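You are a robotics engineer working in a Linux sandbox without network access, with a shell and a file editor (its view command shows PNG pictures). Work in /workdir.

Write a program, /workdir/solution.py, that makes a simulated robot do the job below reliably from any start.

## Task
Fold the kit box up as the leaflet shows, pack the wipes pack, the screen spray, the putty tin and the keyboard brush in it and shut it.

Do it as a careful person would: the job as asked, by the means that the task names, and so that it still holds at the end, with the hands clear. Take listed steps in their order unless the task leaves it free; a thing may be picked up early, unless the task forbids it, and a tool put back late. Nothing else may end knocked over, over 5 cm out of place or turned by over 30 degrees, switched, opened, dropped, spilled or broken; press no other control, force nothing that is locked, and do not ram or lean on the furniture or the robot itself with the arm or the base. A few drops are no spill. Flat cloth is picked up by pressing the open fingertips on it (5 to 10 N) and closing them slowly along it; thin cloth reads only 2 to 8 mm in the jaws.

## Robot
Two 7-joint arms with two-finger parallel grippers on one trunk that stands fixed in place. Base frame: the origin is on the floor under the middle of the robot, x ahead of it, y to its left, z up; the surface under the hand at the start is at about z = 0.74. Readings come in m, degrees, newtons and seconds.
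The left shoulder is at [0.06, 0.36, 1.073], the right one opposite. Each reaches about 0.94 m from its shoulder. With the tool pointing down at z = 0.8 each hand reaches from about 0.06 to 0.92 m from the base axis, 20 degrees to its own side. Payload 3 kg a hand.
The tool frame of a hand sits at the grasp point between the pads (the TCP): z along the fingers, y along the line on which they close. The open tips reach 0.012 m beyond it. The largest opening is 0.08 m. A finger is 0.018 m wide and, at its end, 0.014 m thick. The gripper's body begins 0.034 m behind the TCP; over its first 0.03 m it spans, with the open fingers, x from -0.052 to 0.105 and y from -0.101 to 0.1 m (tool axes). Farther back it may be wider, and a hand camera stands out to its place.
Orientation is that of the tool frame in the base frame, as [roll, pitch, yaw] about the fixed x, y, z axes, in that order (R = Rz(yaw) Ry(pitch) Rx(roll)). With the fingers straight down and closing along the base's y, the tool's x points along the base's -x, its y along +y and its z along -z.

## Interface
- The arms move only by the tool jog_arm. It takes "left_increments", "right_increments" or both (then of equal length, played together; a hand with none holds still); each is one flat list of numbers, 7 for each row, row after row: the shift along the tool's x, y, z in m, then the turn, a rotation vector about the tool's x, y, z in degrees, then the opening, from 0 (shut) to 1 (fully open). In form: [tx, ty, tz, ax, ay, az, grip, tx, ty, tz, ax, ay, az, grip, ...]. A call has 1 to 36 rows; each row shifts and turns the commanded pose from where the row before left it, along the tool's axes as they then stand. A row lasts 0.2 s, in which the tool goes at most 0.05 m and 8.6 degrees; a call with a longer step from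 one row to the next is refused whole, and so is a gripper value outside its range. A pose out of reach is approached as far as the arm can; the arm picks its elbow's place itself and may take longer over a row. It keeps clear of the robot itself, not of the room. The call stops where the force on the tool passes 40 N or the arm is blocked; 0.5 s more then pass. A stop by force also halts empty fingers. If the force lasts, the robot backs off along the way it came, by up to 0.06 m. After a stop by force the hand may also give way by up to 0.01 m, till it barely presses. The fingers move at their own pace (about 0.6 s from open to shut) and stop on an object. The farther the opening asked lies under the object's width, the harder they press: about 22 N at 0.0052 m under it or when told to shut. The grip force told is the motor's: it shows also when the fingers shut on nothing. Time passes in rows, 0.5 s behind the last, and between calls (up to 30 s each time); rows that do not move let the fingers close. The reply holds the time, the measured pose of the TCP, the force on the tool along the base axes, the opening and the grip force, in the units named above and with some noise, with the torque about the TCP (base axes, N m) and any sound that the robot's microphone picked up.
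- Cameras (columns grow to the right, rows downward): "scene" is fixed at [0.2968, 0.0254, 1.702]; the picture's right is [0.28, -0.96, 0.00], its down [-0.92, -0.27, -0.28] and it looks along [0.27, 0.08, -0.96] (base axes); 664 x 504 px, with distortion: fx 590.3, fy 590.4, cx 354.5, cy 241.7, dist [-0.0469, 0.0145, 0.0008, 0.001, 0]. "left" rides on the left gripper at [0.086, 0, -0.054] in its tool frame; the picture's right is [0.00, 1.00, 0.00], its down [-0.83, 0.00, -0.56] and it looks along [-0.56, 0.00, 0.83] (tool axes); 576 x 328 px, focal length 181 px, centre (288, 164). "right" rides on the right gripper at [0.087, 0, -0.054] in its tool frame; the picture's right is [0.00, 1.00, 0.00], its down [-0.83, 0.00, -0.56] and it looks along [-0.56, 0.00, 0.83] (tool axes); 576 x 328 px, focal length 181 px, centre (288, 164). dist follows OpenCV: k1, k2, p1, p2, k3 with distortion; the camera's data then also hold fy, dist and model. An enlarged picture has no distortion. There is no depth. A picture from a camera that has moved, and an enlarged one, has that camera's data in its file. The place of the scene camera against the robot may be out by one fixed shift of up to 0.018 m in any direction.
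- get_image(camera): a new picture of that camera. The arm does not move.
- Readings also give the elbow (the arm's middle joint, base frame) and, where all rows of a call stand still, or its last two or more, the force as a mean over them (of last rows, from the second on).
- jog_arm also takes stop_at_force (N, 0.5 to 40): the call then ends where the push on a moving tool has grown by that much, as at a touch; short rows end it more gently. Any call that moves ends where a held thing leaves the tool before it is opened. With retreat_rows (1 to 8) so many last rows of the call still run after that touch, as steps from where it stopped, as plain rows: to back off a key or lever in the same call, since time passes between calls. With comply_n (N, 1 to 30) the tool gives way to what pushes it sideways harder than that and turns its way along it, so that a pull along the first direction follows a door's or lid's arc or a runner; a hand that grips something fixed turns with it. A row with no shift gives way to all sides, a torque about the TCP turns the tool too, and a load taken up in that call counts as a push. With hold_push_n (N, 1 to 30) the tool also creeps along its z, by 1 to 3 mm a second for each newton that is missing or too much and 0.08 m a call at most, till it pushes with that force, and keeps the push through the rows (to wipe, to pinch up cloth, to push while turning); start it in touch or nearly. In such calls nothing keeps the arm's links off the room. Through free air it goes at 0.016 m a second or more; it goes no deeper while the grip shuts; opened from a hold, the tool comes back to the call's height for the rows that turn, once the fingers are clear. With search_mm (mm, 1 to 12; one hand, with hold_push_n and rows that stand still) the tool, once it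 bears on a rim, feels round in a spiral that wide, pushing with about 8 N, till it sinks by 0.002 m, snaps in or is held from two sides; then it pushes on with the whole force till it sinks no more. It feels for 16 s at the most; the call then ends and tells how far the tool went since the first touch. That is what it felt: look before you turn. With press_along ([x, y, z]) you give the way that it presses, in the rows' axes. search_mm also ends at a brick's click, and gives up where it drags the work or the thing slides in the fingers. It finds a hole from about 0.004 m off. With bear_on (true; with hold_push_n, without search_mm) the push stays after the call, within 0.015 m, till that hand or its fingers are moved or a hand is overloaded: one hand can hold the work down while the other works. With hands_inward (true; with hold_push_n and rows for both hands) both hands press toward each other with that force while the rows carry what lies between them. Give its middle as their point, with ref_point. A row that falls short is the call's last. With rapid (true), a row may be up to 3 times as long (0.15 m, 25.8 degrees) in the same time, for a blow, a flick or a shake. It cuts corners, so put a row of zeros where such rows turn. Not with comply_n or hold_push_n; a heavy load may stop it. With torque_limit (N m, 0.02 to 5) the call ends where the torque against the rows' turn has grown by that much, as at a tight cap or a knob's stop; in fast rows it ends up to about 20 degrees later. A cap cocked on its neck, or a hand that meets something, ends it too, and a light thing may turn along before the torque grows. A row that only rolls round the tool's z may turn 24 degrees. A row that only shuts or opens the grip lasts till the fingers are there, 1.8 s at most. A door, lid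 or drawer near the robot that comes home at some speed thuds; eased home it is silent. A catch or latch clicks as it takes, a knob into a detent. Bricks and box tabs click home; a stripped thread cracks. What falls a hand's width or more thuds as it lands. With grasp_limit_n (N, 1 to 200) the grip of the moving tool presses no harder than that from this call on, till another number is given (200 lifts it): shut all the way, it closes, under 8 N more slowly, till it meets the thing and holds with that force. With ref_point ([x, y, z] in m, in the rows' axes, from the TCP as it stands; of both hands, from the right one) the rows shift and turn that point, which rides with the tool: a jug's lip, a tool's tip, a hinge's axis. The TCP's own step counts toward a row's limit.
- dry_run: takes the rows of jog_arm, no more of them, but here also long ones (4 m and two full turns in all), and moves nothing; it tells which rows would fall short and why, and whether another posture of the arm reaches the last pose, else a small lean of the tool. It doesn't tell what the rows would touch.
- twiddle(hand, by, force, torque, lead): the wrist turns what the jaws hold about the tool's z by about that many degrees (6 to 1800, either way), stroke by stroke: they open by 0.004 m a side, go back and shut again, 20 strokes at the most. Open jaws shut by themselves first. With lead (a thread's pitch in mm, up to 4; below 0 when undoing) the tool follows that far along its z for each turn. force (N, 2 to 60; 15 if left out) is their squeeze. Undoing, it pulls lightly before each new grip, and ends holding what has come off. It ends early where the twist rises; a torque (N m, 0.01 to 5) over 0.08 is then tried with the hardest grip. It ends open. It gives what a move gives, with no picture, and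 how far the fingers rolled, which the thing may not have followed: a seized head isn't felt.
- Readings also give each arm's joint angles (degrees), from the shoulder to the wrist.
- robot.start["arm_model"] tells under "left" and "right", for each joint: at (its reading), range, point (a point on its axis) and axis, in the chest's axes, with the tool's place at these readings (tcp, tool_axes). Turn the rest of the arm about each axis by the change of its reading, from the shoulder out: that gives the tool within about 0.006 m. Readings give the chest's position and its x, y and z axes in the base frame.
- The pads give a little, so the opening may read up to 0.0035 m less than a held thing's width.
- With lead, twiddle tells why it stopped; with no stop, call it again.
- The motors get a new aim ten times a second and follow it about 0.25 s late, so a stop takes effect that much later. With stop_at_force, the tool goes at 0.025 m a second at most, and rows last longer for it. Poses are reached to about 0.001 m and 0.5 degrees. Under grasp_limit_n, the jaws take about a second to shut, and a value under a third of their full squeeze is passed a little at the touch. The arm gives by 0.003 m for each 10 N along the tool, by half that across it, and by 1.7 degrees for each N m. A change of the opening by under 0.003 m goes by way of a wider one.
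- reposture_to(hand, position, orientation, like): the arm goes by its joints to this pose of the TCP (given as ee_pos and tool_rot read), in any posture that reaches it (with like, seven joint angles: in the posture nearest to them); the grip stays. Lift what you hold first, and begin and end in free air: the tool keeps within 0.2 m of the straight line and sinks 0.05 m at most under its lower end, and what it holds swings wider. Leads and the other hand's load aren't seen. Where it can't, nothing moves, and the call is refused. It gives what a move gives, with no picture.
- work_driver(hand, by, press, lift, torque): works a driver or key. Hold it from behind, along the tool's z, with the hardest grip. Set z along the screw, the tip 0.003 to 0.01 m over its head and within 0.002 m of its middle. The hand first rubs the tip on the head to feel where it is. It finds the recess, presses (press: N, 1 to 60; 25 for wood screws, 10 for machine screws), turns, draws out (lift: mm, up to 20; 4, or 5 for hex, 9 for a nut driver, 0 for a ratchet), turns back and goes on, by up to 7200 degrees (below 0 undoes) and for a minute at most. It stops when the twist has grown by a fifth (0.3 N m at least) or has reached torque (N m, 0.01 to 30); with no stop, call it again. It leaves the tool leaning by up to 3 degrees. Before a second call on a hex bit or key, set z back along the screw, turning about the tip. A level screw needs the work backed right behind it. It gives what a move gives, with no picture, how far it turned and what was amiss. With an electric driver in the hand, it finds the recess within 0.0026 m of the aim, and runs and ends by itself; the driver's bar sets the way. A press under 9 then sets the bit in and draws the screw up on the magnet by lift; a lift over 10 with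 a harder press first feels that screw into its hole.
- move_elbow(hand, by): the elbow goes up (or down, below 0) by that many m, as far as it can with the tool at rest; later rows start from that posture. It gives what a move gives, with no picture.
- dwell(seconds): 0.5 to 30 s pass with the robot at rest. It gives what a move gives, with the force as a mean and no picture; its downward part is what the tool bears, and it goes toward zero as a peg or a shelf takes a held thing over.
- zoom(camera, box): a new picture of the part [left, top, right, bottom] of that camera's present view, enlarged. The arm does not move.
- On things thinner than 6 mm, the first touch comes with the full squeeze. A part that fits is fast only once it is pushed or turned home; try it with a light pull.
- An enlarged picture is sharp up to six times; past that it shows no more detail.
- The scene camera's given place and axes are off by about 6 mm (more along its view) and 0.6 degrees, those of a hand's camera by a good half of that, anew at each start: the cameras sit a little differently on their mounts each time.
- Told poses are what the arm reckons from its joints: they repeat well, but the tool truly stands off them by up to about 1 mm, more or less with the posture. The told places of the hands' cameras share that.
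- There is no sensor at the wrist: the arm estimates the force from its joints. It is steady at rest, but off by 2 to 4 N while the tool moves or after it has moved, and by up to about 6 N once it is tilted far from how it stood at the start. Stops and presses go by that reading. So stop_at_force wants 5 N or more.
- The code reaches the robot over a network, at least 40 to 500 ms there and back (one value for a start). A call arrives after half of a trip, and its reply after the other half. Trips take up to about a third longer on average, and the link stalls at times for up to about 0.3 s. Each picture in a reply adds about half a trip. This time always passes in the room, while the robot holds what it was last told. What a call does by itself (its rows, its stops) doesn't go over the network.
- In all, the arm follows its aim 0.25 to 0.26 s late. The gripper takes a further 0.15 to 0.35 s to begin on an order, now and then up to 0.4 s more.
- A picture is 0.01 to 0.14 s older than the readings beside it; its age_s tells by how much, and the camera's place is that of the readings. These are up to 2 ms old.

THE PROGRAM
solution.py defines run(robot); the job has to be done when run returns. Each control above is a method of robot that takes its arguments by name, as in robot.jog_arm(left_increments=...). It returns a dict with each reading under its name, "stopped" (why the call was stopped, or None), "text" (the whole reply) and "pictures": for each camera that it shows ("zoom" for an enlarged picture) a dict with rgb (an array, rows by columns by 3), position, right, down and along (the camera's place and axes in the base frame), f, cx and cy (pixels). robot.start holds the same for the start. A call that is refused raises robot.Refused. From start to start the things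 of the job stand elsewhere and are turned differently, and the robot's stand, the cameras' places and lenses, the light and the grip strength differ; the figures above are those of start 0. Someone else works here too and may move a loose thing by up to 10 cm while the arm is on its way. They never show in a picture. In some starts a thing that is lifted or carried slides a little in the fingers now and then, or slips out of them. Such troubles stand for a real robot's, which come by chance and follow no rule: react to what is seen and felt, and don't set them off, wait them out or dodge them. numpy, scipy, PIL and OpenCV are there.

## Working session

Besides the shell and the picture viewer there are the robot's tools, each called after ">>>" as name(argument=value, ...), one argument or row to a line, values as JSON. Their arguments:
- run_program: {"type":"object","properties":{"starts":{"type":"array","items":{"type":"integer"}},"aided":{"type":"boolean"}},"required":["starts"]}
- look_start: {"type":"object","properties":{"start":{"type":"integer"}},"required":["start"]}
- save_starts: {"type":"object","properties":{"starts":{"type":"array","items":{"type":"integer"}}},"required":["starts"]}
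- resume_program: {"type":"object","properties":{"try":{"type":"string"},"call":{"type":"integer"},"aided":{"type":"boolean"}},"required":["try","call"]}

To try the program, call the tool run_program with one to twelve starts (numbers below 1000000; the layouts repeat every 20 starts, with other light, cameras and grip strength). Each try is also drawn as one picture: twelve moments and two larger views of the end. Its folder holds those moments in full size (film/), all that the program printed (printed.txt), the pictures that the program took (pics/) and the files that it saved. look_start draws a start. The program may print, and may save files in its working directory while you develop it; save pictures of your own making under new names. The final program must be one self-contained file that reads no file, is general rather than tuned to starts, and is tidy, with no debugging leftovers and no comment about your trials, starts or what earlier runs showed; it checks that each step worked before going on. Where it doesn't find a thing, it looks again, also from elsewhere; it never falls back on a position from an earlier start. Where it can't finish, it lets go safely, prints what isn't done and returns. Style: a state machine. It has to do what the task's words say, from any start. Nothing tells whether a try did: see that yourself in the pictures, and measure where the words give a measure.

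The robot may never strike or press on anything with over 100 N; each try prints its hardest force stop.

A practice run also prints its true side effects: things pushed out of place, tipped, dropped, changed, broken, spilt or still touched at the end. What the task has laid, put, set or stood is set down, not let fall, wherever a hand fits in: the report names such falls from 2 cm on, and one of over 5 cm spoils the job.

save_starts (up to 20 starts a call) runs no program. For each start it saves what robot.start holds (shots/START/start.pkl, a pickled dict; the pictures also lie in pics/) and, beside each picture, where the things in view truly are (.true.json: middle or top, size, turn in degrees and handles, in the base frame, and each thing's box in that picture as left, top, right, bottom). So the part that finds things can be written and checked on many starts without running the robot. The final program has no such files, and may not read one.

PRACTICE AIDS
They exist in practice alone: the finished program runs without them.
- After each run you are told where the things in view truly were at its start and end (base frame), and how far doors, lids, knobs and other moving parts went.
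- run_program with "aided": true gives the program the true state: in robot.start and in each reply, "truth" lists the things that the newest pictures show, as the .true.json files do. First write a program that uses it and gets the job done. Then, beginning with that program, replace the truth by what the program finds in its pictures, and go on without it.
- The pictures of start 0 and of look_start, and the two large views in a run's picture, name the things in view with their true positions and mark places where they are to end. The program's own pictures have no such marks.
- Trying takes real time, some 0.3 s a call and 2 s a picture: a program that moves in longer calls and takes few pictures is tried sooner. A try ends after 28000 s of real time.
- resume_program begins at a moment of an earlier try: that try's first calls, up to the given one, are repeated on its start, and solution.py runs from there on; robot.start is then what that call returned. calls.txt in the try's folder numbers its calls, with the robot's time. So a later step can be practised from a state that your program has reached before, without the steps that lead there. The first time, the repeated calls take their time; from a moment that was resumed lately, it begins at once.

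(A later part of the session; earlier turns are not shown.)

```bash
cd /workdir; cat src/c_arms.py
```

```text
# -------------------------------------------------------------------------------------- arms

Pose = namedtuple('Pose', 'p R opening', defaults=(None, None, None))
TIP = vec(0, 0, 12)
FINGER_WIDTH, FINGER_THICKNESS, FULL_OPENING = 17.2, 14.3, 80.0
ELBOW_OUT, ELBOW_IN = 50.0, -42.0
ROWS = 36


class Chain:
    """The kinematics of one arm."""

    def __init__(self, hand, start):
        model = start['arm_model'][hand]
        self.side = 1 if hand == 'left' else -1
        self.chest = (np.array(start['chest axes']).T, np.array(start['chest position']) * 1000)
        self.joints = list(zip(np.array(model['axis']), np.array(model['point']) * 1000, model['at']))
        self.tool = (np.array(model['tcp']) * 1000, np.array(model['tool_axes']).T)
        self.limits = np.array(model['range']).T

    def forward(self, angles):
        """The tool's pose, and a point on and the direction of each joint's axis."""
        R, p = self.chest
        points, axes = [], []
        for (axis, point, reading), angle in zip(self.joints, angles):
            points.append(R @ point + p)
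            axes.append(R @ axis)
            turn = rot(axis, angle - reading)
            R, p = R @ turn, p + R @ (point - turn @ point)
        return Pose(R @ self.tool[0] + p, R @ self.tool[1]), points, axes

    def elbow_circle(self, points):
        """How far the elbow is swung outward from its highest place, and the rise of its circle."""
        line = unit(points[4] - points[0])
        up = unit(Z - line * line[2])
        high, out = (points[3] - points[0]) @ up, (points[3] - points[0]) @ np.cross(up, line) * self.side
        return math.degrees(math.atan2(out, high)), math.hypot(out, high) * up[2]

    def solve(self, pose, swivel=ELBOW_OUT):
        """Joint angles for a pose with the elbow swung out this far, and by how much they miss it."""
        def misses(angles):
            tool, points, _ = self.forward(angles)
            return np.r_[tool.p - pose.p, 2 * to_rotvec(pose.R.T @ tool.R),
                         0.2 * (self.elbow_circle(points)[0] - swivel)]

        heading = wrap(math.degrees(math.atan2(-pose.R[1, 0], -pose.R[0, 0])) * self.side + 90) - 90
        low, high = self.limits[0] + 4, self.limits[1] - 4
        if swivel > 0:
            low[1] = 8
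        else:
            high[1] = -8
        guess = np.clip([-40, swivel, 75, 130, -swivel, 50, 5 + swivel + heading], low + 1, high - 1)
        result = least_squares(misses, guess, bounds=(low, high), max_nfev=40)
        return result.x, float(np.linalg.norm(result.fun[:6]))

    def cramped(self, pose):
        """Whether, with the elbow out, the forearm would meet the arm's own foot at this pose."""
        _, points, axes = self.forward(self.solve(pose)[0])
        return np.linalg.norm((points[4] - 90 * axes[5] - points[0])[:2]) < 205

    def parts(self, angles, tool, opening):
        """Capsules (two ends and a radius) that enclose the arm and its hand."""
        _, points, axes = self.forward(angles)
        shoulder, elbow, wrist = points[0], points[3], points[4]
        back, across = axes[4] * np.sign(axes[4] @ (elbow - wrist)), -axes[5]
        hand = [((0, 0, -240), (0, 0, -120), 46), ((0, 75, -64), (0, -75, -64), 31),
                ((88, 0, -56), (50, 0, -80), 19), ((-41, 0, -50), (-41, 0, -80), 16)]
        hand += [((0, s * (opening / 2 + 7), 2), (0, s * (opening / 2 + 18), -32), 13) for s in (1, -1)]
        return [(shoulder, elbow, 75), (wrist + 360 * back, wrist + 240 * back, 60),
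                (wrist + 200 * back + 75 * across, wrist + 90 * across, 35),
                (wrist - 20 * across, wrist + 80 * across, 50), (wrist, tool.p - 207 * tool.R[:, 2], 48)
                ] + [(tool.p + tool.R @ a, tool.p + tool.R @ b, radius) for a, b, radius in hand]


class Arms:
    """Moves the arms through way points given in the base frame."""

    def __init__(self, robot):
        self.robot = robot
        self.reading = robot.start
        self.chains = {hand: Chain(hand, robot.start) for hand in HANDS}
        self.aim = {hand: self.pose(hand) for hand in HANDS}
        self.swivel = dict.fromkeys(HANDS, ELBOW_OUT)
        self.clicks = 0
        self.carrying = False

    def call(self, control, **arguments):
        try:
            reply = getattr(self.robot, control)(**arguments)
        except self.robot.Refused as refusal:
            raise Trouble(f'{control} was refused: {refusal}') from refusal
        if 'left_ee_pos' in reply:
            self.reading = reply
        self.clicks += sum(line.count('click') for line in reply['text'].splitlines() if 'heard' in line)
        return reply

    def pose(self, hand):
        R = Rotation.from_euler('xyz', self.reading[f'{hand}_tool_rot'], degrees=True).as_matrix()
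        return Pose(np.array(self.reading[f'{hand}_ee_pos']) * 1000, R, min(self.opening(hand), FULL_OPENING))

    def opening(self, hand):
        return self.reading[f'{hand}_width'] * 1000

    def force(self, hand):
        return np.array(self.reading[f'{hand}_ft_force'])

    def angles(self, hand):
        return self.reading[f'{hand}_joint angles']

    def parts(self):
        return [part for hand in HANDS
                for part in self.chains[hand].parts(self.angles(hand), self.pose(hand), self.opening(hand))]

    def take_aim(self, hand):
        """Takes the measured pose as the one that further steps start from."""
        self.aim[hand] = self.pose(hand)._replace(opening=self.aim[hand].opening)

    def shifted(self, hand, shift, opening=None):
        return Pose(self.aim[hand].p + shift, None, opening)

    def plan_rows(self, paths, step, turn):
        """Cuts the paths into the same number of short steps for each hand."""
        rows = {hand: [self.aim[hand]] for hand in paths}
        for i in range(max(map(len, paths.values()))):
            legs = {}
            for hand, path in paths.items():
                now = rows[hand][-1]
                goal = Pose(*(old if new is None else new for old, new in zip(now, path[min(i, len(path) - 1)])))
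                legs[hand] = (now, goal.p - now.p, to_rotvec(now.R.T @ goal.R), goal.opening)
            count = max(math.ceil(max(np.linalg.norm(shift) / step, np.linalg.norm(spin) / turn, 1) - 1e-6)
                        for _, shift, spin, _ in legs.values())
            for hand, (now, shift, spin, opening) in legs.items():
                rows[hand] += [Pose(now.p + shift * k / count, now.R @ from_rotvec(spin * k / count), opening)
                               for k in range(1, count + 1)]
        return rows

    def move(self, paths, step=40.0, turn=8.0, rest=0, **options):
        """Plays the hands' paths together; a row goes at most step mm and turn degrees."""
        rows = {hand: poses + poses[-1:] * rest for hand, poses in self.plan_rows(paths, step, turn).items()}
        while len(next(iter(rows.values()))) > 1:
            increments = {
                f'{hand}_increments': [
                    float(value) for a, b in zip(poses, poses[1:ROWS + 1])
                    for value in (*(a.R.T @ (b.p - a.p) / 1000), *to_rotvec(a.R.T @ b.R), b.opening / FULL_OPENING)]
                for hand, poses in rows.items()}
            reply = self.call('jog_arm', **increments, **options)
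            self.aim.update({hand: poses[:ROWS + 1][-1] for hand, poses in rows.items()})
            if not reply['stopped'] and 'out of reach' not in reply['text']:
                rows = {hand: poses[ROWS:] for hand, poses in rows.items()}
                continue
            for hand in paths:
                self.take_aim(hand)
            if 'left the tool' not in (reply['stopped'] or '') or self.carrying:
                raise Trouble(f"a move ended early: {reply['stopped'] or 'out of reach'}")
            row = int(re.search(r'stopped in row (\d+)', reply['text']).group(1))
            rows = self.plan_rows({hand: poses[row:] for hand, poses in rows.items()}, step, turn)

    def grip(self, hand, opening):
        self.move({hand: [Pose(opening=opening)]}, rest=1)

    def swing(self, hand, pose):
        """Goes by the joints to a pose in free air, arriving with the elbow in its place."""
        angles, _ = self.chains[hand].solve(pose, self.swivel[hand])
        reply = self.call('reposture_to', hand=hand, position=(pose.p / 1000).tolist(), like=angles.tolist(),
                          orientation=Rotation.from_matrix(pose.R).as_euler('xyz', degrees=True).tolist())
        self.take_aim(hand)
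        if reply['stopped']:
            raise Trouble(f"a swing ended early: {reply['stopped']}")

    def spread(self, *hands):
        """Swings the elbows out again, which keeps the two wrists apart."""
        for hand in hands or HANDS:
            chain, wanted = self.chains[hand], self.swivel[hand]
            swivel, rise = chain.elbow_circle(chain.forward(self.angles(hand))[1])
            if 0.08 < swivel / wanted < 0.8:
                self.call('move_elbow', hand=hand, by=rise * (cs(wanted)[0] - cs(swivel)[0]) / 1000)
            elif swivel / wanted <= 0.08 and self.aim[hand].p[2] > TABLE + 135:
                self.swing(hand, self.aim[hand])

    def press(self, hand, force, travel=8.0, direction=-Z, give=0.3):
        """Goes on in a direction until the hand bears with this force; tells whether it met something."""
        idle, first = self.force(hand), self.aim[hand].p
        for _ in range(12):
            borne = (idle - self.force(hand)) @ direction
            if abs(borne - force) < max(1.5, 0.12 * force):
                return True
            if borne < 2 and (self.aim[hand].p - first) @ direction > travel:
                return False
            advance = min(6.0, give * (force - borne) + (1.0 if borne < 2 else 0))
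            self.move({hand: [self.shifted(hand, advance * direction)]}, step=2, rest=1)
        return (idle - self.force(hand)) @ direction > force / 2
```

```bash
cd /workdir; cat src/e_job.py
```

```text
# --------------------------------------------------------------------------------------- job

ALONG = upright(180)
TOWARD_FRONT, TOWARD_LID = upright(-90), upright(90)
TOE = vec(-FINGER_WIDTH / 2, 0, 12)
WALLS = [f'{side} wall' for side in SIDES.values()]
EARS = [name for name in PANELS if name.endswith('ear')]
LOCKED = WALLS + ['far front ear', 'near front ear', 'front', 'rim', 'inner']
LID_FLAPS = ['far wing', 'near wing', 'flap']
CREASED = {'far wing': 75, 'near wing': 30, 'flap': 80}
RIM_Y, RIM_Z = -81.0, 52.0


def lean(direction, angle):
    """Tilts an upright tool so that its wrist goes in a level direction."""
    return rot(np.cross(Z, direction), angle)


def inner_toe(s):
    """The fingertips' edge that faces the box when an ALONG hand stands on its side s."""
    return vec(s * FINGER_WIDTH / 2, 0, 12)


def edge_of(crease, length, fold):
    """Where (outward, height) the outer corner of a panel's free edge is at this fold."""
    c, s = cs(fold)
    return crease + length * c + CARD / 2 * s, CARD / 2 + length * s - CARD / 2 * c


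def outside(first_length, first, total, reach, offset=CARD / 2):
    """(outward, height) of a point off the outer face of a panel that hangs on a first, folded one."""
    (c, s), (C, S) = cs(first), cs(total)
    return first_length * c + reach * C + offset * S, CARD / 2 + first_length * s + reach * S - offset * C


class Job:
    """The state machine: each state does one step, checks it and names the next state."""

    def __init__(self, robot):
        self.robot = robot
        self.arms = Arms(robot)
        self.cameras = {'scene': Camera(10, 0.6), 'left': Camera(2.5, 0.3), 'right': Camera(2.5, 0.3)}
        self.box = None
        self.front_hand = self.lid_hand = None
        self.holding = False

    def run(self, state='survey'):
        failures = {}
        while state != 'done':
            try:
                state = getattr(self, state)()
            except Trouble as trouble:
                print(f"{state.replace('_', ' ')}: {trouble}")
                failures[state] = failures.get(state, 0) + 1
                self.let_go()
                if failures[state] > 3:
                    print(f"not done: {state.replace('_', ' ')} and the steps after it")
                    return

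    # ------------------------------------------------------------------------------ helpers

    def at(self, point, R, opening=None, using=TIP):
        """The pose that puts a point of the tool on a point of the box frame."""
        box = self.box
        return Pose(box.world(point - R @ using), box.axes @ R @ np.diag([1.0, box.hand, 1.0]), opening)

    def by(self, hand, x, y, z, opening=None):
        return self.arms.shifted(hand, self.box.axes @ vec(x, y, z), opening)

    def raised(self, hand, height, opening=None):
        """The hand's pose with its tips straight above, at this height at least."""
        return self.arms.shifted(hand, max(0.0, TABLE + height + 12 - self.arms.aim[hand].p[2]) * Z, opening)

    def expect(self, **folds):
        self.box = self.box.changed({name.replace('_', ' '): angle for name, angle in folds.items()})

    def view(self, camera):
        picture = self.arms.call('get_image', camera=camera)['pictures'][camera]
        return View(picture, self.cameras[camera], self.arms.parts())

    def look(self, scans=None, hands=HANDS):
        """Measures where the box is and the folds named in scans, each among its angles."""
        views, scans = [self.view(hand) for hand in hands], scans or {}
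        spreads = {'x': 10, 'y': 10, 'yaw': 3}
        locked = LOCKED if self.box.folds['inner'] == 90 else ['rim', 'inner']
        spreads.update({name: 4 for name, angle in self.box.folds.items() if angle and name not in locked})
        spreads.update(dict.fromkeys(scans, 6))

        def refine(box):
            box = box.changed({name: box.folds[name] for name in scans})
            if scans:
                place = fit_box(views, box, spreads, (12, 5)).box
                box = box.changed({name: place.value(name) for name in spreads if name not in scans})
                for name, angles in scans.items():
                    box = box.changed({name: scan_fold(views, box, name, angles)})
            return fit_box(views, box, spreads, (5, 2.5) if scans else (12, 5, 2.5))

        fit = refine(self.box)
        if fit.share < 0.7:
            fit = max(fit, refine(climb(views, self.box)), key=lambda f: f.count)
        if fit.share < 0.45 or fit.count < 40:
            raise Trouble('the box is not where it was')
        moved = max(np.linalg.norm(fit.box.world(p) - self.box.world(p)) for p in (-90 * Y, 250 * Y))
        self.box = fit.box
        return moved

    def approach(self, paths, scans=None):
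        """Brings the hands to the ends of paths(), again if the box is then seen elsewhere."""
        self.arms.spread()
        self.arms.move(paths())
        self.arms.spread()
        for _ in range(3):
            if self.look(scans) < 12:
                return
            self.arms.move({hand: path[-1:] for hand, path in paths().items()})
        raise Trouble('the box keeps moving')

    def hold(self, hand, point, R, force, opening=None, using=TIP, direction=-Z):
        """Sets the fingertips on a point of the card and keeps it pressed down."""
        self.arms.move({hand: [self.at(point + 14 * Z, R, opening, using), self.at(point + 2 * Z, R, None, using)]},
                       step=25, rest=1)
        if not self.arms.press(hand, force, direction=self.box.axes @ direction):
            raise Trouble('the holding hand found no card under it')

    def skim(self, hand, pose):
        """Lowers the toe of pose(height) to just over the table, where it slides freely; tells that height."""
        self.arms.move({hand: [pose(14), pose(2.5)]}, step=25, rest=1)
        height = 0.8 + self.arms.aim[hand].p[2] - self.arms.pose(hand).p[2]
        self.arms.move({hand: [pose(height)]}, step=0.6)
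        return height

    def let_go(self):
        """Lifts both hands clear of everything."""
        arms, self.holding = self.arms, False
        for _ in range(2):
            try:
                arms.move({hand: [self.raised(hand, 190)] for hand in HANDS}, step=15)
                return
            except Trouble as trouble:
                print(f'letting go: {trouble}')

    def watching(self, front=TOWARD_FRONT, lid=TOWARD_LID, x=0):
        """Poses from which both hand cameras see the whole box."""
        return {self.front_hand: [self.at((x, -70, 180), front, FULL_OPENING)],
                self.lid_hand: [self.at((x, 210, 180), lid, FULL_OPENING)]}

    def side_hands(self):
        """The hand for each side wall, chosen so that the arms do not cross."""
        hands = (self.lid_hand, self.front_hand)
        return dict(zip((1, -1), hands if self.box.yaw * self.box.hand > 3 else hands[::-1]))

    def stagger(self, hand):
        return 1 if hand == self.lid_hand else -1

    def set_near_elbow(self, swivel):
        """Swings the elbow of the hand at the near side wall to its other side, if it is not there."""
        arms, near, far = self.arms, self.side_hands()[-1], self.side_hands()[1]
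        if arms.swivel[near] != swivel:
            arms.move({far: [self.raised(far, 120), self.at((130, 70 * self.stagger(far), 120), ALONG)],
                       near: [self.raised(near, 100)]})
            arms.swivel[near] = swivel
            arms.swing(near, self.at((-70, 40 * self.stagger(near), 150), ALONG))

    # ------------------------------------------------------------------------------- states

    def survey(self):
        """Finds the blank and, from two views with each hand, the errors of the cameras' mounts."""
        arms = self.arms
        scene = self.view('scene')
        fit = fit_box([scene], search_box(scene, None), {'x': 20, 'y': 20, 'yaw': 4})
        if fit.count < 60:
            arms.move({hand: [Pose(vec(420, side * 450, TABLE + 260), ALONG)] for hand, side in zip(HANDS, (1, -1))})
            raise Trouble('the blank is not in view')
        self.box = fit.box
        self.lid_hand, self.front_hand = HANDS[::self.box.hand]
        goals = {hand: path[0] for hand, path in self.watching().items()}
        gaps = {hand: np.linalg.norm(goals[hand].p - arms.aim[other].p) for hand, other in zip(HANDS, HANDS[::-1])}
        for hand in sorted(HANDS, key=gaps.get, reverse=True):
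            arms.swing(hand, goals[hand])
        views = [self.view(hand) for hand in HANDS]
        arms.move(self.watching(ALONG, ALONG))
        views += [self.view(hand) for hand in HANDS]
        spreads = {'x': 30, 'y': 30, 'yaw': 5}
        box = fit_box(views, climb(views, self.box), spreads, (20, 12)).box
        fit = fit_box(views, box, spreads, (12, 6, 3, 2.5), [self.cameras[hand] for hand in HANDS])
        if fit.share < 0.65:
            raise Trouble('the views of the blank do not agree')
        self.box = fit.box
        return 'start_side_walls'

    def start_side_walls(self):
        """Breaks the two side creases, so that both walls stand off the table."""
        near = self.side_hands()[-1]
        if self.arms.chains[near].cramped(self.at((-145, 24 * self.stagger(near), 20), ALONG)):
            self.set_near_elbow(ELBOW_IN)
        for _ in range(5):
            flatter = min(SIDES, key=lambda s: self.box.folds[f'{SIDES[s]} wall'])
            if self.box.folds[f'{SIDES[flatter]} wall'] > 12:
                return 'fold_side_walls'
            self.lever_side_wall(flatter)
        raise Trouble('a side wall still lies flat')

    def lever_side_wall(self, s):
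        """One hand pins the wall on side s while the other lifts the blank by the opposite edge."""
        arms, pinning, lifting = self.arms, self.side_hands()[s], self.side_hands()[-s]
        pin, pin_R = vec(s * 98, 24 * self.stagger(pinning), CARD), lean(s * X, 20 if s > 0 else 8) @ ALONG
        y = 24 * self.stagger(lifting)
        edge, height = edge_of(SIDE_X, SIDE_LEN, self.box.folds[f'{SIDES[-s]} wall'])
        self.approach(lambda: self.abreast({
            pinning: self.at(pin + 55 * Z, pin_R, FULL_OPENING, inner_toe(-s)),
            lifting: self.at((-s * 98, y, max(55, height + 25)), ALONG, 60, inner_toe(-s))}))
        contact = inner_toe(-s) - (min(height, 25) if height > 6 else 0) * Z

        def beside(z, gap=6.0):
            return self.at((-s * (edge + gap), y, z), ALONG, None, inner_toe(-s))

        arms.move({lifting: [beside(height + 18)]})
        floor = self.skim(lifting, beside) if height <= 6 else max(2.5, height - 25)
        arms.move({lifting: [beside(floor)]}, step=15)
        arms.move({lifting: [beside(floor, -3)]}, step=3)
        self.hold(pinning, pin, pin_R, 24, using=inner_toe(-s), direction=pin_R[:, 2])
        if not arms.press(lifting, 10, 14, self.box.axes @ (s * X), give=0.45):
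            raise Trouble('the lifting hand found no edge')
        crease = vec(s * SIDE_X, y, floor)
        spoke = self.box.local(arms.aim[lifting].p) + ALONG @ contact - crease

        def lifted(angle, slack=0.0):
            point = crease + rot(s * Y, angle) @ (spoke + slack * unit(spoke))
            return self.at(point, lean(X, angle / 5 if s < 0 else 0) @ ALONG, None, contact)

        arms.move({lifting: [lifted(a) for a in (1.5, *range(4, 49, 3))]}, step=12, rest=3)
        arms.move({lifting: [lifted(a) for a in (40, 34, 28, 22, 17)] + [lifted(13, 5), lifted(8, 9)]}, step=12)
        arms.move({pinning: [self.by(pinning, s, 0, 7), self.by(pinning, s * 3, 0, 19)]}, step=3)
        arms.move({pinning: [self.raised(pinning, 60)]})
        self.box = self.box.changed({f'{SIDES[s]} wall': 18.0})
        self.look(dict.fromkeys(WALLS, range(0, 60, 3)))

    def abreast(self, poses):
        """Paths to these poses on which the hands first part along x and then pass each other."""
        paths = {}
        for hand, pose in poses.items():
            now, goal = self.box.local(self.arms.aim[hand].p), self.box.local(pose.p)
            paths[hand] = [pose._replace(p=self.box.world((max(goal[0], min(now[0], -100)), now[1], goal[2]))), pose]
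        return paths

    def fold_side_walls(self):
        """Squeezes both side walls well past upright, so that they spring back to nearly upright."""
        arms, hands = self.arms, self.side_hands()
        start = {s: min(self.box.folds[f'{side} wall'], 70) for s, side in SIDES.items()}
        edges = {s: edge_of(SIDE_X, SIDE_LEN, start[s]) for s in SIDES}

        def toe(s, x, z, tilt=0.0):
            return self.at((s * x, 22 * self.stagger(hands[s]), z), lean(s * X, tilt) @ ALONG, 70, inner_toe(s))

        def pushing(s, fold, squeeze):
            if fold > 80:
                c, sine = cs(fold)
                z = min(32.0, 1.5 + 44 * sine - 1.5 * c)
                tilt = min(fold - 80, 55) * (0.55 if s > 0 else 0.38)
                x = SIDE_X + (1.5 + (z - 1.5) * c) / sine
                return toe(s, x - squeeze * sine, z + squeeze * c, tilt)
            x, z = edge_of(SIDE_X, SIDE_LEN, fold)
            return toe(s, x - squeeze, float(np.clip(z - min(13, edges[s][1] - 3), 3, 32)))

        def both(steps):
            return {hands[s]: [pushing(s, max(fold, start[s]), squeeze) for fold, squeeze in steps] for s in SIDES}

        self.approach(lambda: self.abreast({hands[s]: toe(s, 100, max(55, edges[s][1] + 20)) for s in SIDES}))
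        arms.move({hands[s]: [toe(s, edges[s][0] + 7, edges[s][1] + 16), pushing(s, start[s], -7)] for s in SIDES},
                  step=20)
        idle = {hand: arms.force(hand)[2] for hand in HANDS}
        arms.move(both([(fold, 3) for fold in (0, 22, 30, 40, 50, 60, 70, 80, 92, 105, 118, 130)]), step=5)
        self.expect(far_wall=130, near_wall=130)
        self.look(dict.fromkeys(WALLS, range(0, 150, 5)))
        arms.move(both([(138, 3), (144, 4), (150, 5)]), step=3)
        arms.call('dwell', seconds=10)
        stood = min(arms.force(hand)[2] - idle[hand] for hand in HANDS) > 6
        arms.move(both([(138, 0), (120, -3), (100, -3), (80, -4), (70, -10)]), step=10)
        arms.move({hands[s]: [toe(s, 100, 75)] for s in SIDES})
        self.expect(far_wall=88, near_wall=88, **dict.fromkeys(EARS, -16))
        if not stood:
            self.look(dict.fromkeys(WALLS, range(0, 100, 4)))
            raise Trouble('a side wall did not come up')
        self.set_near_elbow(ELBOW_OUT)
        return 'fold_front_ears'

    def sweep_ear(self, hand, s, end, top):
        """Sweeps an ear at the front (end -1) or back (end 1) of side wall s inward, up to top.

        The finger pushes low down and rises as it goes, so that the wall is not tipped inward.
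        """
        name, opening = f"{SIDES[s]} {'back' if end > 0 else 'front'} ear", 30
        slope = cs(self.box.folds[f'{SIDES[s]} wall'])[0]

        def behind(fold, gap=0.0, z=None):
            c, sine = cs(fold)
            off = CARD / 2 + gap + (FINGER_THICKNESS + 5) * max(0.0, -c)
< truncated lines 300-309 >
...op, rest - 10, 5)[1:]] + [behind(rest - 15, 6, 72)]},
                       step=22)
        self.box = self.box.changed({name: rest})

    def hold_base(self, goal):
        """The lid hand holds the base down while the front hand goes to goal()."""
        front, lid = self.front_hand, self.lid_hand
        if self.holding:
            return self.arms.move({front: [goal()]})

        def apart():
            return {hand: [self.at((self.box.local(self.arms.aim[hand].p)[0] * 0.4, y, 140), ALONG)]
                    for hand, y in ((front, -130), (lid, 140))}

        self.arms.move({hand: [self.raised(hand, 75)] + path for hand, path in apart().items()})
        self.approach(lambda: {front: [goal()], lid: [self.at((42, 116, 85), ALONG, FULL_OPENING)]})
        self.hold(lid, vec(42, 116, CARD), ALONG, 17)
        self.holding = True

    def fold_front_ears(self):
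        self.hold_base(lambda: self.at((60, -150, 110), TOWARD_FRONT, 30))
        ears = {s: f'{side} front ear' for s, side in SIDES.items()}
        for s, ear in ears.items():
            if self.box.folds[ear] < 62:
                self.sweep_ear(self.front_hand, s, -1, 148)
        self.arms.move({self.front_hand: [self.at((0, -150, 110), TOWARD_FRONT)]})
        self.look(dict.fromkeys(ears.values(), range(-20, 100, 5)))
        if min(self.box.folds[ear] for ear in ears.values()) < 40:
            raise Trouble('a front ear still sticks out')
        return 'start_front_wall'

    def start_front_wall(self):
        """Picks the front flaps up by their edge, a little at first, until their creases are broken."""
        hand, arms = self.front_hand, self.arms

        def toe(angle, squeeze, z=0.0):
            c, s = cs(angle)
            radius = ROLL_LEN + 1 - squeeze
            return self.at((0, FRONT_Y - radius * c, z + radius * s), lean(-Y, min(2.5 * angle, 16)) @ TOWARD_FRONT, 0, TOE)

        self.hold_base(lambda: toe(0, -8, 60))
        arms.spread(hand)
        floor = self.skim(hand, lambda z: toe(0, -8, z))
        for angles in ((4, 8), (4, 8, 14, 20, 30, 40, 50)):
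            arms.move({hand: [toe(0, -8, floor + 2), toe(0, -4, floor)]}, step=6, rest=1)
            arms.press(hand, 9, 12, self.box.axes @ Y, give=0.45)
            squeeze = (arms.aim[hand].p - toe(0, 0, floor).p) @ self.box.axes @ Y
            arms.move({hand: [toe(a, squeeze + min(a, 16) / 4, floor) for a in angles]}, step=12)
            arms.move({hand: [toe(angles[-1] * 0.45, squeeze + 3, floor), toe(angles[-1] * 0.4, -10, floor)]}, step=12)
        arms.move({hand: [self.at((0, -190, 110), TOWARD_FRONT)]})
        self.expect(front=16)
        self.look({'front': range(0, 45, 3)})
        if self.box.folds['front'] < 7:
            raise Trouble('the front wall still lies flat')
        return 'roll_front_wall'

    def astride(self, y, z, opening, tilt=0.0):
        """The front hand astride the front wall, with the tip of its outer pad at (y, z)."""
        return self.at((-42, y, z), lean(-Y, tilt) @ ALONG, opening, vec(0, -opening / 2, 12))

    def roll_front_wall(self):
        """One finger raises the front wall and rolls its inner half over the ears; the other backs the wall."""
        hand, arms, opening = self.front_hand, self.arms, 44

        def toe(y, z, tilt=0.0):
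            return self.at((-42, y, z), lean(-Y, tilt) @ ALONG, opening, vec(0, opening / 2 + FINGER_THICKNESS, 12))

        def at_edge(front, total):
            y, z = outside(FRONT_LEN, front, total, 55)
            return toe(FRONT_Y - y - 1.8, z - 13.3)

        def on_face(front, total, tilt):
            y, z = outside(FRONT_LEN, front, total, 41, -0.3)
            return toe(FRONT_Y - y, z, tilt)

        self.hold_base(lambda: toe(-205, 50))
        arms.spread(hand)
        arms.move({hand: [toe(-198, 18)]}, step=25)
        arms.move({hand: [at_edge(*a) for a in ((14, 21), (20, 35), (24, 50), (26, 65), (26, 80), (26, 95), (26, 108))]},
                  step=10)
        arms.move({hand: [on_face(*a) for a in ((45, 118, 0), (60, 130, 0), (72, 146, 5), (80, 160, 12), (86, 168, 16))]},
                  step=8)
        arms.move({hand: [self.astride(*a) for a in ((-93, 44, 38, 16), (-86, 45, 30, 16), (-86, 40, 30, 12),
                                                     (-86, 34, 30, 8), (-86, 25, 30, 4), (-86, 16, 30), (-86, 14, 22))]},
                  step=3)
        self.expect(**dict.fromkeys(LOCKED, 90))
        return 'lock_front_wall'

    def lock_front_wall(self):
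        """Pinches the rolled wall lower and lower until its two tabs click into their slots."""
        hand, arms, clicks = self.front_hand, self.arms, self.arms.clicks
        for z in (14, 10, 8, 8, 8):
            width = arms.opening(hand)
            arms.move({hand: [self.astride(-86, z, width + 4)]}, step=3, rest=1)
            arms.move({hand: [self.astride(-88, z, max(9, width - 6))._replace(opening=0)]}, step=3, rest=2)
            if arms.clicks >= clicks + 2:
                break
        arms.move({hand: [self.astride(-94, 9, 26)]}, rest=1)
        arms.move({hand: [self.astride(-94, 70, 26), self.at((0, RIM_Y, 70), TOWARD_FRONT, FULL_OPENING)]})
        self.hold(hand, vec(0, RIM_Y, RIM_Z), TOWARD_FRONT, 22)
        arms.move({hand: [self.by(hand, 0, 0, 20)]}, step=10)
        if arms.clicks < clicks + 2:
            raise Trouble('the tabs did not click')
        return 'fold_back_ears'

    def hold_front_wall(self, goal, force):
        """The front hand stands on the front wall, leaning out of the way, while the lid hand goes to goal()."""
        front, lid = self.front_hand, self.lid_hand
        point, R = vec(0, -86, 51), lean(-Y, 33) @ TOWARD_FRONT
        self.holding = False
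        self.arms.move({lid: [self.raised(lid, 80)]}, step=20)
        self.approach(lambda: {front: [self.at(point + 40 * Z, R, FULL_OPENING)], lid: [goal()]})
        self.hold(front, point, R, force)

    def fold_back_ears(self):
        hand, ears = self.lid_hand, {s: f'{side} back ear' for s, side in SIDES.items()}
        self.hold_front_wall(lambda: self.at((0, 150, 130), TOWARD_LID, 30), 22)
        for s, ear in ears.items():
            if self.box.folds[ear] < 75:
                self.sweep_ear(hand, s, 1, 176)
        self.arms.move({hand: [self.at((0, 170, 130), TOWARD_LID)],
                        self.front_hand: [self.raised(self.front_hand, 90)]}, step=25)
        self.look(dict.fromkeys(ears.values(), range(-30, 105, 5)))
        if min(self.box.folds[ear] for ear in ears.values()) < 65:
            raise Trouble('a back ear still sticks out')
        return 'start_lid_flaps'

    def pinch_front_wall(self, hand, others):
        """Takes the tray by its front wall, while the other hand goes to others()."""
        arms = self.arms
        self.approach(lambda: {hand: [self.at((0, RIM_Y, 85), ALONG, 30)], **others()})
        arms.move({hand: [self.at((0, RIM_Y, 70), ALONG), self.at((0, RIM_Y, 26), ALONG)]}, step=20)
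        arms.grip(hand, 0)
        if not 6 < arms.opening(hand) < 14:
            raise Trouble('the fingers missed the front wall')
        return arms.aim[hand]

    def release(self, hand):
        self.arms.grip(hand, 30)
        self.arms.move({hand: [self.raised(hand, 90)]}, step=25)

    def tipped(self, pose, pivot, axis, angle, share=1.0):
        """A pose carried round a level axis of the box frame; the tool turns by a share of the angle."""
        centre, axis = self.box.world(pivot), self.box.hand * self.box.axes @ axis
        return Pose(centre + rot(axis, angle) @ (pose.p - centre), rot(axis, angle * share) @ pose.R, pose.opening)

    def start_lid_flaps(self):
        """Breaks the creases of both wings and the flap: each is pinned while the tray is tipped toward it."""
        front, lid, arms = self.front_hand, self.lid_hand, self.arms
        flat = [name for name in LID_FLAPS if self.box.folds[name] < 9]
        home = self.pinch_front_wall(front, lambda: {lid: [self.at((0, 220, 110), ALONG, 60)]})

        def lever(pin, R, opening, heel, outward, tip):
            arms.move({lid: [self.at(pin + 55 * Z, R, opening, heel)]})
            arms.spread(lid)
            self.hold(lid, pin, R, 28, using=heel, direction=R[:, 2])
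            arms.move({front: [tip(a) for a in (10, 20, 30, 40, 50)]}, step=25, rest=2)
            arms.move({front: [tip(a) for a in (40, 30, 21)]}, step=25, rest=1)
            arms.move({lid: [self.by(lid, *(3 * outward + 10 * Z)), self.by(lid, *(8 * outward + 60 * Z))]}, step=10)
            arms.move({front: [tip(a) for a in (10, 0)]}, step=25, rest=1)

        def pitched(angle):
            back = self.tipped(self.at((0, 108, 1.5), ALONG, None, 0 * TIP), (0, FLAP_Y, 1.5), -X, angle)
            pose = self.tipped(home, (0, 108, 1.5), -X, max(0.6 * angle, angle - 14))
            return pose._replace(p=pose.p + back.p - self.box.world((0, 108, 1.5)))

        for s, side in SIDES.items():
            if f'{side} wing' in flat:
                lever(vec(s * 94, 220, CARD), lean(s * X, 22 if s > 0 else 8) @ ALONG, 60, inner_toe(-s), s * X,
                      lambda angle: self.tipped(home, (s * WING_X, 0, 1.5), s * Y, angle, 0.8))
        if 'flap' in flat:
            lever(vec(0, 312, CARD), lean(Y, 10) @ TOWARD_LID, 70, TOE * (-1, 1, 1), Y, pitched)
        self.release(front)
        arms.move({lid: [self.at((0, 300, 130), TOWARD_LID)]})
        self.expect(**dict.fromkeys(flat, 16))
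        self.look(dict.fromkeys(flat, range(0, 40, 3)))
        if min(self.box.folds[name] for name in LID_FLAPS) < 8:
            raise Trouble('a wing or the flap still lies flat')
        return 'crease_lid_flaps'

    def crease_lid_flaps(self):
        """Creases the far wing and the flap till they stay square, and the near wing so that it springs out.

        That spring against the side wall is what keeps the lid shut.
        """
        front, lid, arms = self.front_hand, self.lid_hand, self.arms
        self.approach(lambda: {front: [self.at((0, 20, 100), TOWARD_FRONT, 60), self.at((0, 150, 80), TOWARD_FRONT)],
                               lid: [self.at((0, 330, 100), lean(Y, 22) @ TOWARD_LID, FULL_OPENING)]})
        self.hold(front, vec(0, 150, CARD), TOWARD_FRONT, 32)

        def crease(name, top, reach, tilt, lowest, finger):
            def behind(fold, squeeze):
                x, z = edge_of(0, reach, fold)
                if fold >= 90 - tilt:
                    c, s = cs(fold)
                    x, z = edge_of(0, reach - 8, fold)
                    return finger(x - squeeze * s, z + squeeze * c)
                low = max(lowest, z - 8)
                return finger(x - (z - low) * math.tan(math.radians(tilt)) - squeeze, low)

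            start, rest = min(self.box.folds[name], 80), 0.55 * top
            arms.move({lid: [finger(reach + 10, 60), behind(start - 2, -10)]}, step=25)
            arms.move({lid: [behind(a, 5 if a < 80 else 3.5) for a in (start - 2, *range(25, top, 15), top) if a >= start - 2]},
                      step=8, rest=15 if name == 'flap' else 4)
            arms.move({lid: [behind(a, -5) for a in np.linspace(top - 20, rest - 30, 4)] + [finger(reach - 5, 62)]}, step=15)
            self.box = self.box.changed({name: rest})

        for s, side in SIDES.items():
            if self.box.folds[f'{side} wing'] < CREASED[f'{side} wing']:
                crease(f'{side} wing', 170 if s > 0 else 100, 38.2, 5, 4, lambda out, z: self.at(
                    (s * (WING_X + out), 255, z), lean(s * X, 5) @ lean(Y, 22) @ TOWARD_LID, FULL_OPENING, vec(0, s * 40, 12)))
        if self.box.folds['flap'] < CREASED['flap']:
            crease('flap', 170, FLAP_LEN, 15, 5.5,
                   lambda out, z: self.at((0, FLAP_Y + out, z), lean(Y, 15) @ TOWARD_LID, 40, TOE))
        arms.move({front: [self.by(front, 0, 0, 15), self.raised(front, 100)], lid: [self.raised(lid, 110)]}, step=20)
        self.look(dict.fromkeys(LID_FLAPS, range(0, 110, 4)))
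        if any(self.box.folds[name] < least for name, least in CREASED.items()):
            raise Trouble('a wing or the flap did not stay up')
        return 'raise_back_wall'

    def raise_back_wall(self):
        """Tips the tray onto its back, which creases the back wall and leaves the lid off the table."""
        front, lid, arms = self.front_hand, self.lid_hand, self.arms
        arms.move({front: [self.at((0, -100, 130), TOWARD_FRONT)], lid: [self.at((0, 220, 130), ALONG, 30)]})
        home = self.pinch_front_wall(lid, lambda: {front: [self.at((0, -300, 200), TOWARD_FRONT)]})
        arms.move({lid: [self.tipped(home, (0, BACK_Y, 1.5), -X, a, 1 + 2 / a) for a in range(10, 91, 10)]}, rest=15)
        arms.move({lid: [self.tipped(home, (0, BACK_Y, 1.5), -X, a) for a in range(80, -1, -10)]}, rest=1)
        self.release(lid)
        self.expect(back=35)
        arms.move({lid: [self.at((0, -20, 200), ALONG), self.at((0, 100, 230), ALONG)],
                   front: [self.at((0, -180, 160), TOWARD_FRONT)]})
        self.look({'back': range(0, 60, 3)})
        if self.box.folds['back'] < 20:
            raise Trouble('the back wall did not stay up')
        return 'shut_lid'

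    def shut_lid(self):
        """One finger lifts the lid from behind and the other tucks the near wing in as it comes down."""
        front, lid, arms = self.front_hand, self.lid_hand, self.arms

        def behind(back, fold, reach, x, tilt, roll=21.7):
            y, z = outside(BACK_LEN, back, back + fold, reach, 1.5 - FULL_OPENING * cs(roll)[1])
            R = rot((0, *cs(back + fold)), roll) @ lean(Y, tilt) @ TOWARD_LID
            return self.at((x, BACK_Y + y, z), R, FULL_OPENING, TOE - FULL_OPENING / 2 * Y)

        low = self.box.folds['back'] - 5
        arms.move({lid: [self.at((0, 100, 230), ALONG)]})
        self.hold_front_wall(lambda: self.at((0, 320, 230), TOWARD_LID, FULL_OPENING), 28)
        arms.move({lid: [behind(low, 0, 190, -118, 42), behind(low, 0, 147, -118, 42)]})
        arms.spread(lid)
        arms.move({lid: [behind(*a) for a in ((44, 1, 147, -118, 42), (58, 2, 145, -118, 45), (72, 4, 140, -118, 50),
                                              (85, 6, 135, -118, 56), (87, 6, 100, -118, 56),
                                              (90, 15, 100, -118, 60), (90, 30, 100, -118, 60))]}, step=25)
        arms.move({lid: [behind(90, 30, 100, -70, 60)]}, step=10, rest=1)
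        arms.move({lid: [behind(90, fold, 100, -70, 90 - fold) for fold in (45, 55, 65)]}, step=10, stop_at_force=12)
        arms.move({lid: [behind(90, 65, 100, -85, 25, roll) for roll in (12, 0)]}, step=10)
        arms.move({lid: [behind(90, fold, 100, -85, 15, 0) for fold in (70, 75, 80, 85, 90)]}, step=5, rest=1)
        arms.move({lid: [self.by(lid, 0, 0, 10)]}, step=4)
        arms.move({lid: [self.by(lid, 0, 30, 100)], front: [self.by(front, 0, -3, 8), self.by(front, 0, -60, 80)]}, step=20)
        return 'done'


def run(robot):
    Job(robot).run()
```

```bash
cd /workdir; sed -n 295,315p src/e_job.py; echo ------; cat dev/rec.py; echo ------; cat dev/mock.py; echo -----; cat dev/mockjob.py
```

```text
        slope = cs(self.box.folds[f'{SIDES[s]} wall'])[0]

        def behind(fold, gap=0.0, z=None):
            c, sine = cs(fold)
            off = CARD / 2 + gap + (FINGER_THICKNESS + 5) * max(0.0, -c)
            point = (s * (SIDE_X + 15 * slope - 45 * sine + off * c), end * (EAR_Y + 45 * c + off * sine),
                     z or float(np.clip(12 + fold / 6, 12, 22)))
            R = lean(s * X, 5 * c) @ lean(end * Y, 15 + 5 * max(0.0, -c)) @ upright(90 * end)
            return self.at(point, R, opening, TOE + s * end * opening / 2 * Y)

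        first, rest = max(self.box.folds[name] - 10, -40), 0.55 * top - 5
        clear = 8 + 35 * slope
        self.arms.move({hand: [behind(first, clear, 68), behind(first, clear)]})
        self.arms.move({hand: [behind(a) for a in np.linspace(first + 10, top, 9)]}, step=15, rest=3)
        self.arms.move({hand: [behind(a) for a in np.linspace(top, rest - 10, 5)[1:]] + [behind(rest - 15, 6, 72)]},
                       step=22)
        self.box = self.box.changed({name: rest})

    def hold_base(self, goal):
        """The lid hand holds the base down while the front hand goes to goal()."""
        front, lid = self.front_hand, self.lid_hand
------


# ======================================================================= practice-only recorder
import pickle, os
np.set_printoptions(precision=1, suppress=True, linewidth=200)
TN = {'kit box front wall': 'front', 'kit box wall top': 'rim', 'kit box inner wall': 'inner', 'kit box back wall': 'back', 'kit box lid': 'lid', 'kit box lid flap': 'flap'}
def short(n): return ''.join(w[0] for w in n.split()) if ' ' in n else n[:2]
def seg_gap(a, b):
    t = np.linspace(0, 1, 12)[:, None]; A = a[0] + t * (a[1] - a[0]); B = b[0] + t * (b[1] - b[0])
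    return np.linalg.norm(A[:, None] - B[None], axis=2).min() - a[2] - b[2]
PN = 'upper fore strut j6 wrist flange bar cam block fA fB'.split()
def gap_of(parts):
    n = len(parts) // 2
    return min((seg_gap(parts[i], parts[n + j]), PN[i], PN[j]) for i in range(n) for j in range(n))
class Rec:
    def __init__(s, robot):
        s.r = robot; s.start = robot.start; s.Refused = robot.Refused; s.truth = []; s.n = 0; s.job = None; s.calls = []; s.gap = (999,); s.verbose = False; s.fmax = 0
    def __getattr__(s, name):
        def f(**kw):
            r = getattr(s.r, name)(**kw); s.n += 1
            if r.get('truth'): s.truth = r['truth']
            s.calls.append((name, kw, {k: v for k, v in r.items() if k != 'pictures'}))
            if 'left_ee_pos' in r and s.job:
                s.job.arms.reading = r; s.gap = min(s.gap, gap_of(s.job.arms.parts()))
                s.fmax = max(s.fmax, *[np.linalg.norm(r[h + '_ft_force']) for h in HANDS])
            ex = [l[:170] for l in r['text'].split('\n') if any(k in l for k in ('heard', 'out of reach', 'stopped in', 'left the'))]
            if ex: print('   !', s.n, ex)
            if s.verbose and name == 'jog_arm': s.job.log('     .')
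            return r
        return f
class DevJob(Job):
    def __init__(s, robot):
        rec = Rec(robot); super().__init__(rec); rec.job = s; s.looks = []; s.snaps = {}
    def true_state(s):
        out = {}
        for t in s.robot.truth:
            n = t['name']
            if n == 'kit box': out['pose'] = (np.array(t['centre']) * 1000, t['yaw'], t['tilt'])
            elif 'now' in t:
                if n in TN: out[TN[n]] = t['now']
                else:
                    w = n.split()[2:]; far = (w[0] == 'right') == (s.box.hand > 0)
                    out[('far ' if far else 'near ') + ' '.join(w[1:]).replace('side', 'wall').replace('lid wing', 'wing')] = t['now']
        return out
    def log(s, tag):
        a = s.arms; out = f"{tag} #{s.robot.n} t={a.reading['t']:.0f}"
        if s.box is None: return print(out)
        for h, k in ((s.front_hand, 'F'), (s.lid_hand, 'D')):
            out += f" {k}{np.round(s.box.local(a.pose(h).p))}{np.round(np.array(a.reading[h + '_ft_force']) @ s.box.axes)}w{a.opening(h):.0f}"
        out = out.replace('. ', ' ').replace('.]', ']').replace('  ', ' ').replace('  ', ' ').replace('[ ', '[')
        T = s.true_state(); p = T.pop('pose', None)
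        print(out, ' '.join(f'{short(n)}={v:.0f}' for n, v in sorted(T.items()) if abs(v) > 0.6), f'box{s.box.local(p[0])} tilt{p[2]}' if p else '')
    def view(s, camera):
        v = super().view(camera); s.seen = getattr(s, 'seen', []) + [(camera, {k: w for k, w in vars(v).items() if k in ('told', 'focal', 'centre', 'dist')}, np.uint8(np.clip(v.raw, 0, 255)), v.free > 0.5, s.true_state() if s.box else None)]
        return v
    def look(s, *a, **k):
        before = s.box; s.seen = []
        try: return super().look(*a, **k)
        finally:
            T = {}
            for x in s.seen: T.update(x[4])
            p = T.pop('pose', None)
            s.looks.append(dict(n=s.robot.n, before=vars(before), after=vars(s.box), args=(a, k), seen=s.seen, cams={n: vars(c).copy() for n, c in s.cameras.items()}))
            print(f"  look #{s.robot.n} sh{LAST[0].share:.2f}/{LAST[0].count}", f"err{-s.box.local(p[0])[:2]} {wrap(s.box.yaw - p[1], 180):.1f}" if p else '',
                  ' '.join(f"{short(n)}={v:.0f}" + (f"/{T[n]:.0f}" if n in T else '') for n, v in s.box.folds.items() if abs(v) > 0.6 or abs(T.get(n, 0)) > 2))
    def run(s, state='survey', stop=None, tries=1):
        fails = 0
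        while state not in ('done', stop):
            s.snaps[state] = dict(n=s.robot.n, box=s.box, cameras=s.cameras, aim=dict(s.arms.aim), swivel=dict(s.arms.swivel), extra={k: v for k, v in vars(s).items() if k in KEEP})
            s.robot.gap = (999,); s.robot.fmax = 0; now = state
            try: state = getattr(s, state)()
            except Trouble as t:
                print('TROUBLE', state, t); s.log('   at'); fails += 1
                if fails >= tries: break
                s.let_go()
            finally:
                g = s.robot.gap; sw = [round(s.arms.chains[h].elbow_circle(s.arms.chains[h].forward(s.arms.angles(h))[1])[0]) for h in HANDS]
                print(f"== {now} #{s.robot.n} t={s.arms.reading['t']:.0f} gap {g[0]:.0f}{g[1:]} fmax {s.robot.fmax:.0f} sw{sw}")
        s.snaps[state] = s.snaps.get(state) or dict(n=s.robot.n, box=s.box, cameras=s.cameras, aim=dict(s.arms.aim), swivel=dict(s.arms.swivel), extra={k: v for k, v in vars(s).items() if k in KEEP})
    def save(s):
        snaps = {k: dict(n=v['n'], box=v['box'] and vars(v['box']), cameras={n: vars(c) for n, c in v['cameras'].items()}, aim={h: tuple(p) for h, p in v['aim'].items()}, swivel=v['swivel'], extra=v['extra']) for k, v in s.snaps.items()}
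        pickle.dump(dict(snaps=snaps, calls=s.robot.calls, looks=s.looks, start={k: v for k, v in s.robot.start.items() if k != 'pictures'}), open('rec.pkl', 'wb'))
    def restore(s, folder, state):
        v = pickle.load(open(f'/workdir/runs/{folder}/rec.pkl', 'rb'))['snaps'][state]; b = v['box']
        s.box = Box(b['x'], b['y'], b['yaw'], b['hand'], b['folds']); s.robot.n = v['n']
        for n, c in v['cameras'].items(): vars(s.cameras[n]).update(c)
        s.arms.aim = {h: Pose(*p) for h, p in v['aim'].items()}; vars(s).update(v['extra']); s.arms.swivel = v.get('swivel', s.arms.swivel)
KEEP = ('front_hand', 'lid_hand', 'table', 'spots', 'packed', 'holding')
LAST = [None]; _fit = fit_box
def fit_box(*a, **k):
    LAST[0] = _fit(*a, **k); return LAST[0]
def practice(robot, resume=None, state='survey', stop=None, tries=1, verbose=False, cls=None):
    if resume and 'arm_model' not in robot.start:
        robot.start['arm_model'] = pickle.load(open(f'/workdir/runs/{resume}/rec.pkl', 'rb'))['start']['arm_model']
    job = (cls or DevJob)(robot); job.robot.verbose = verbose
    if resume: job.restore(resume, state)
    try: job.run(state, stop, tries)
    finally: job.save()
    return job
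------
"""Kinematic mock: python3 dev/mock.py [starts] [-v]"""
import glob, sys, json
exec(''.join(open(f).read() for f in sorted(glob.glob('/workdir/src/*.py'))) + open('/workdir/dev/rec.py').read().split('class Rec')[0])
sys.path.insert(0, '/workdir/tmp'); from lay import LAY
POSES = pickle.load(open('/workdir/tmp/truth.pkl', 'rb'))['poses']
TABLES = pickle.load(open('/workdir/tmp/tables.pkl', 'rb')) if os.path.exists('/workdir/tmp/tables.pkl') else {}
def jac(ch, q):
    tool, pts, ax = ch.forward(q)
    return tool, np.array([np.r_[np.cross(a, tool.p - p) / 1000, a] for p, a in zip(pts, ax)]).T
def ik(ch, q, pose):
    for _ in range(6):
        tool, J = jac(ch, q); e = np.r_[(pose.p - tool.p) / 1000, np.radians(to_rotvec(pose.R @ tool.R.T))]
        if np.abs(e).max() < 2e-4: break
        q = q + np.degrees(J.T @ np.linalg.solve(J @ J.T + 1e-5 * np.eye(6), e))
    return q
class Mock:
    class Refused(Exception): pass
    def __init__(s, i):
        s.start = pickle.load(open(f'/workdir/shots/{i}/start.pkl', 'rb')); s.ch = {h: Chain(h, s.start) for h in HANDS}
        s.q = {h: np.array(s.start[h + '_joint angles']) for h in HANDS}; s.p = {h: s.ch[h].forward(s.q[h])[0] for h in HANDS}; s.w = dict.fromkeys(HANDS, 80.); s.reset(); s.n = 0
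    def reset(s): s.worst = {}
    def note(s, k, v, *info):
        if k not in s.worst or v < s.worst[k][0]: s.worst[k] = (v, s.n, *info)
    def watch(s):
        parts = []
        for h in HANDS:
            q = s.q[h]; lo, hi = s.ch[h].limits; m = np.minimum(q - lo, hi - q); m[3] = min(m[3], q[3] - 25); k = int(m.argmin()); s.note('lim', m[k], f'{h[0]}{k + 1}')
            s.note('q2', abs(q[1]), h[0]); s.note('q6', abs(q[5]), h[0])
            P = s.ch[h].parts(q, s.p[h], s.w[h]); parts += P
            s.note('low', min(min(a[2], b[2]) - r for a, b, r in P[:8]) - TABLE, h[0])
            s.note('col', np.hypot(*(P[2][1] - P[0][0])[:2]), h[0])
            s.note('trunk', min(min(a[0], b[0]) - r for a, b, r in P[3:]), h[0])
        s.note('gap', *gap_of(parts))
    def reply(s):
        r = dict(stopped=None, text='', t=0)
        for h in HANDS:
            r.update({h + '_ee_pos': s.p[h].p / 1000, h + '_tool_rot': Rotation.from_matrix(s.p[h].R).as_euler('xyz', degrees=True), h + '_ft_force': [0, 0, 0], h + '_width': s.w[h] / 1000, h + '_joint angles': list(s.q[h])})
        return r
    def jog_arm(s, **k):
        s.n += 1; inc = {h: np.array(k[h + '_increments']).reshape(-1, 7) for h in HANDS if h + '_increments' in k}
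        for i in range(len(next(iter(inc.values())))):
            for h, rows in inc.items():
                r = rows[i]; p = s.p[h]; assert np.linalg.norm(r[:3]) <= 0.0501 and np.linalg.norm(r[3:6]) <= 8.61, r
                s.p[h] = Pose(p.p + p.R @ r[:3] * 1000, p.R @ from_rotvec(r[3:6])); s.w[h] = r[6] * 80; s.q[h] = ik(s.ch[h], s.q[h], s.p[h])
            if any(np.abs(rows[i, :6]).max() > 0 for rows in inc.values()): s.watch()
        return s.reply()
    def dwell(s, **k): s.n += 1; return s.reply()
    def reposture_to(s, hand, position, orientation, like):
        s.n += 1; goal = Pose(np.array(position) * 1000, Rotation.from_euler('xyz', orientation, degrees=True).as_matrix()); a, b = s.q[hand], ik(s.ch[hand], np.array(like), goal); p0 = s.p[hand].p
        for t in np.linspace(0, 1, 9)[1:]:
            s.q[hand] = a + t * (b - a); s.p[hand] = s.ch[hand].forward(s.q[hand])[0]; keep = {k: s.worst.get(k, (99, 0)) for k in ('q2', 'q6')}; s.watch(); s.worst.update(keep)
            s.note('swing', -np.linalg.norm(s.p[hand].p - p0 - t * (goal.p - p0)), hand[0]); s.note('dip', s.p[hand].p[2] - TABLE, hand[0])
        s.p[hand] = goal; return s.reply()
    def move_elbow(s, hand, by):
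        s.n += 1; ch = s.ch[hand]; q = s.q[hand]; z = lambda q: ch.forward(q)[1][3][2]; goal = z(q) + by * 1000
        for _ in range(120):
            n = np.linalg.svd(jac(ch, q)[1])[2][-1]; n = n * np.sign(z(q + 0.1 * n) - z(q)) * np.sign(goal - z(q))
            q2 = ik(ch, q + 2 * n, s.p[hand])
            if abs(z(q) - goal) < 4 or (np.minimum(q2 - ch.limits[0], ch.limits[1] - q2) < 1).any(): break
            q = q2
        s.q[hand] = q; return s.reply()
exec(open('/workdir/dev/mockjob.py').read())
def one(i):
    r = Mock(i); j = MockJob(r); j.i = i; state = 'survey'; out = f'{i:2d}'
    while state != 'done':
        r.reset(); now = state; n0 = r.n
        try: state = getattr(j, state)()
        except Trouble as t: out += f' {now} TROUBLE {t}'; break
        w = r.worst; bad = [f"{k}{w[k][0]:.0f}@{w[k][1] - n0}{''.join(x[:2] for x in w[k][2:])}" for k, lim in LIMITS.items() if k in w and (w[k][0] < lim or '-v' in sys.argv)]
        if bad: out += f" |{short(now.replace('_', ' '))}: " + ' '.join(bad)
    return out + getattr(j, 'notes', '')
LIMITS = dict(swing=-60, dip=100, col=203, lim=10, q2=5, q6=5, gap=25, low=15, trunk=110)
if __name__ == '__main__':
    from multiprocessing import Pool
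    starts = [int(a) for a in sys.argv[1:] if a.isdigit()] or range(20)
    for o in Pool(2).map(one, starts): print(o)
-----
class MockJob(Job):
    def __init__(s, r):
        super().__init__(r); s.arms.press = lambda h, *a, **k: s.arms.move({h: [s.arms.shifted(h, (a[2] * 8 if len(a) > 2 else -2 * Z))]}) or True
    def survey(s):
        x, y, yaw = POSES[s.i]; s.box = Box(x, y, wrap(yaw, 180), -1 if s.i == 12 else 1); arms = s.arms
        s.lid_hand, s.front_hand = HANDS[::s.box.hand]
        for h, p in s.watching().items(): arms.swing(h, p[0])
        s.robot.reset(); arms.move(s.watching(ALONG, ALONG, 0)); return 'start_side_walls'
    def look(s, *a, **k): return 0
```

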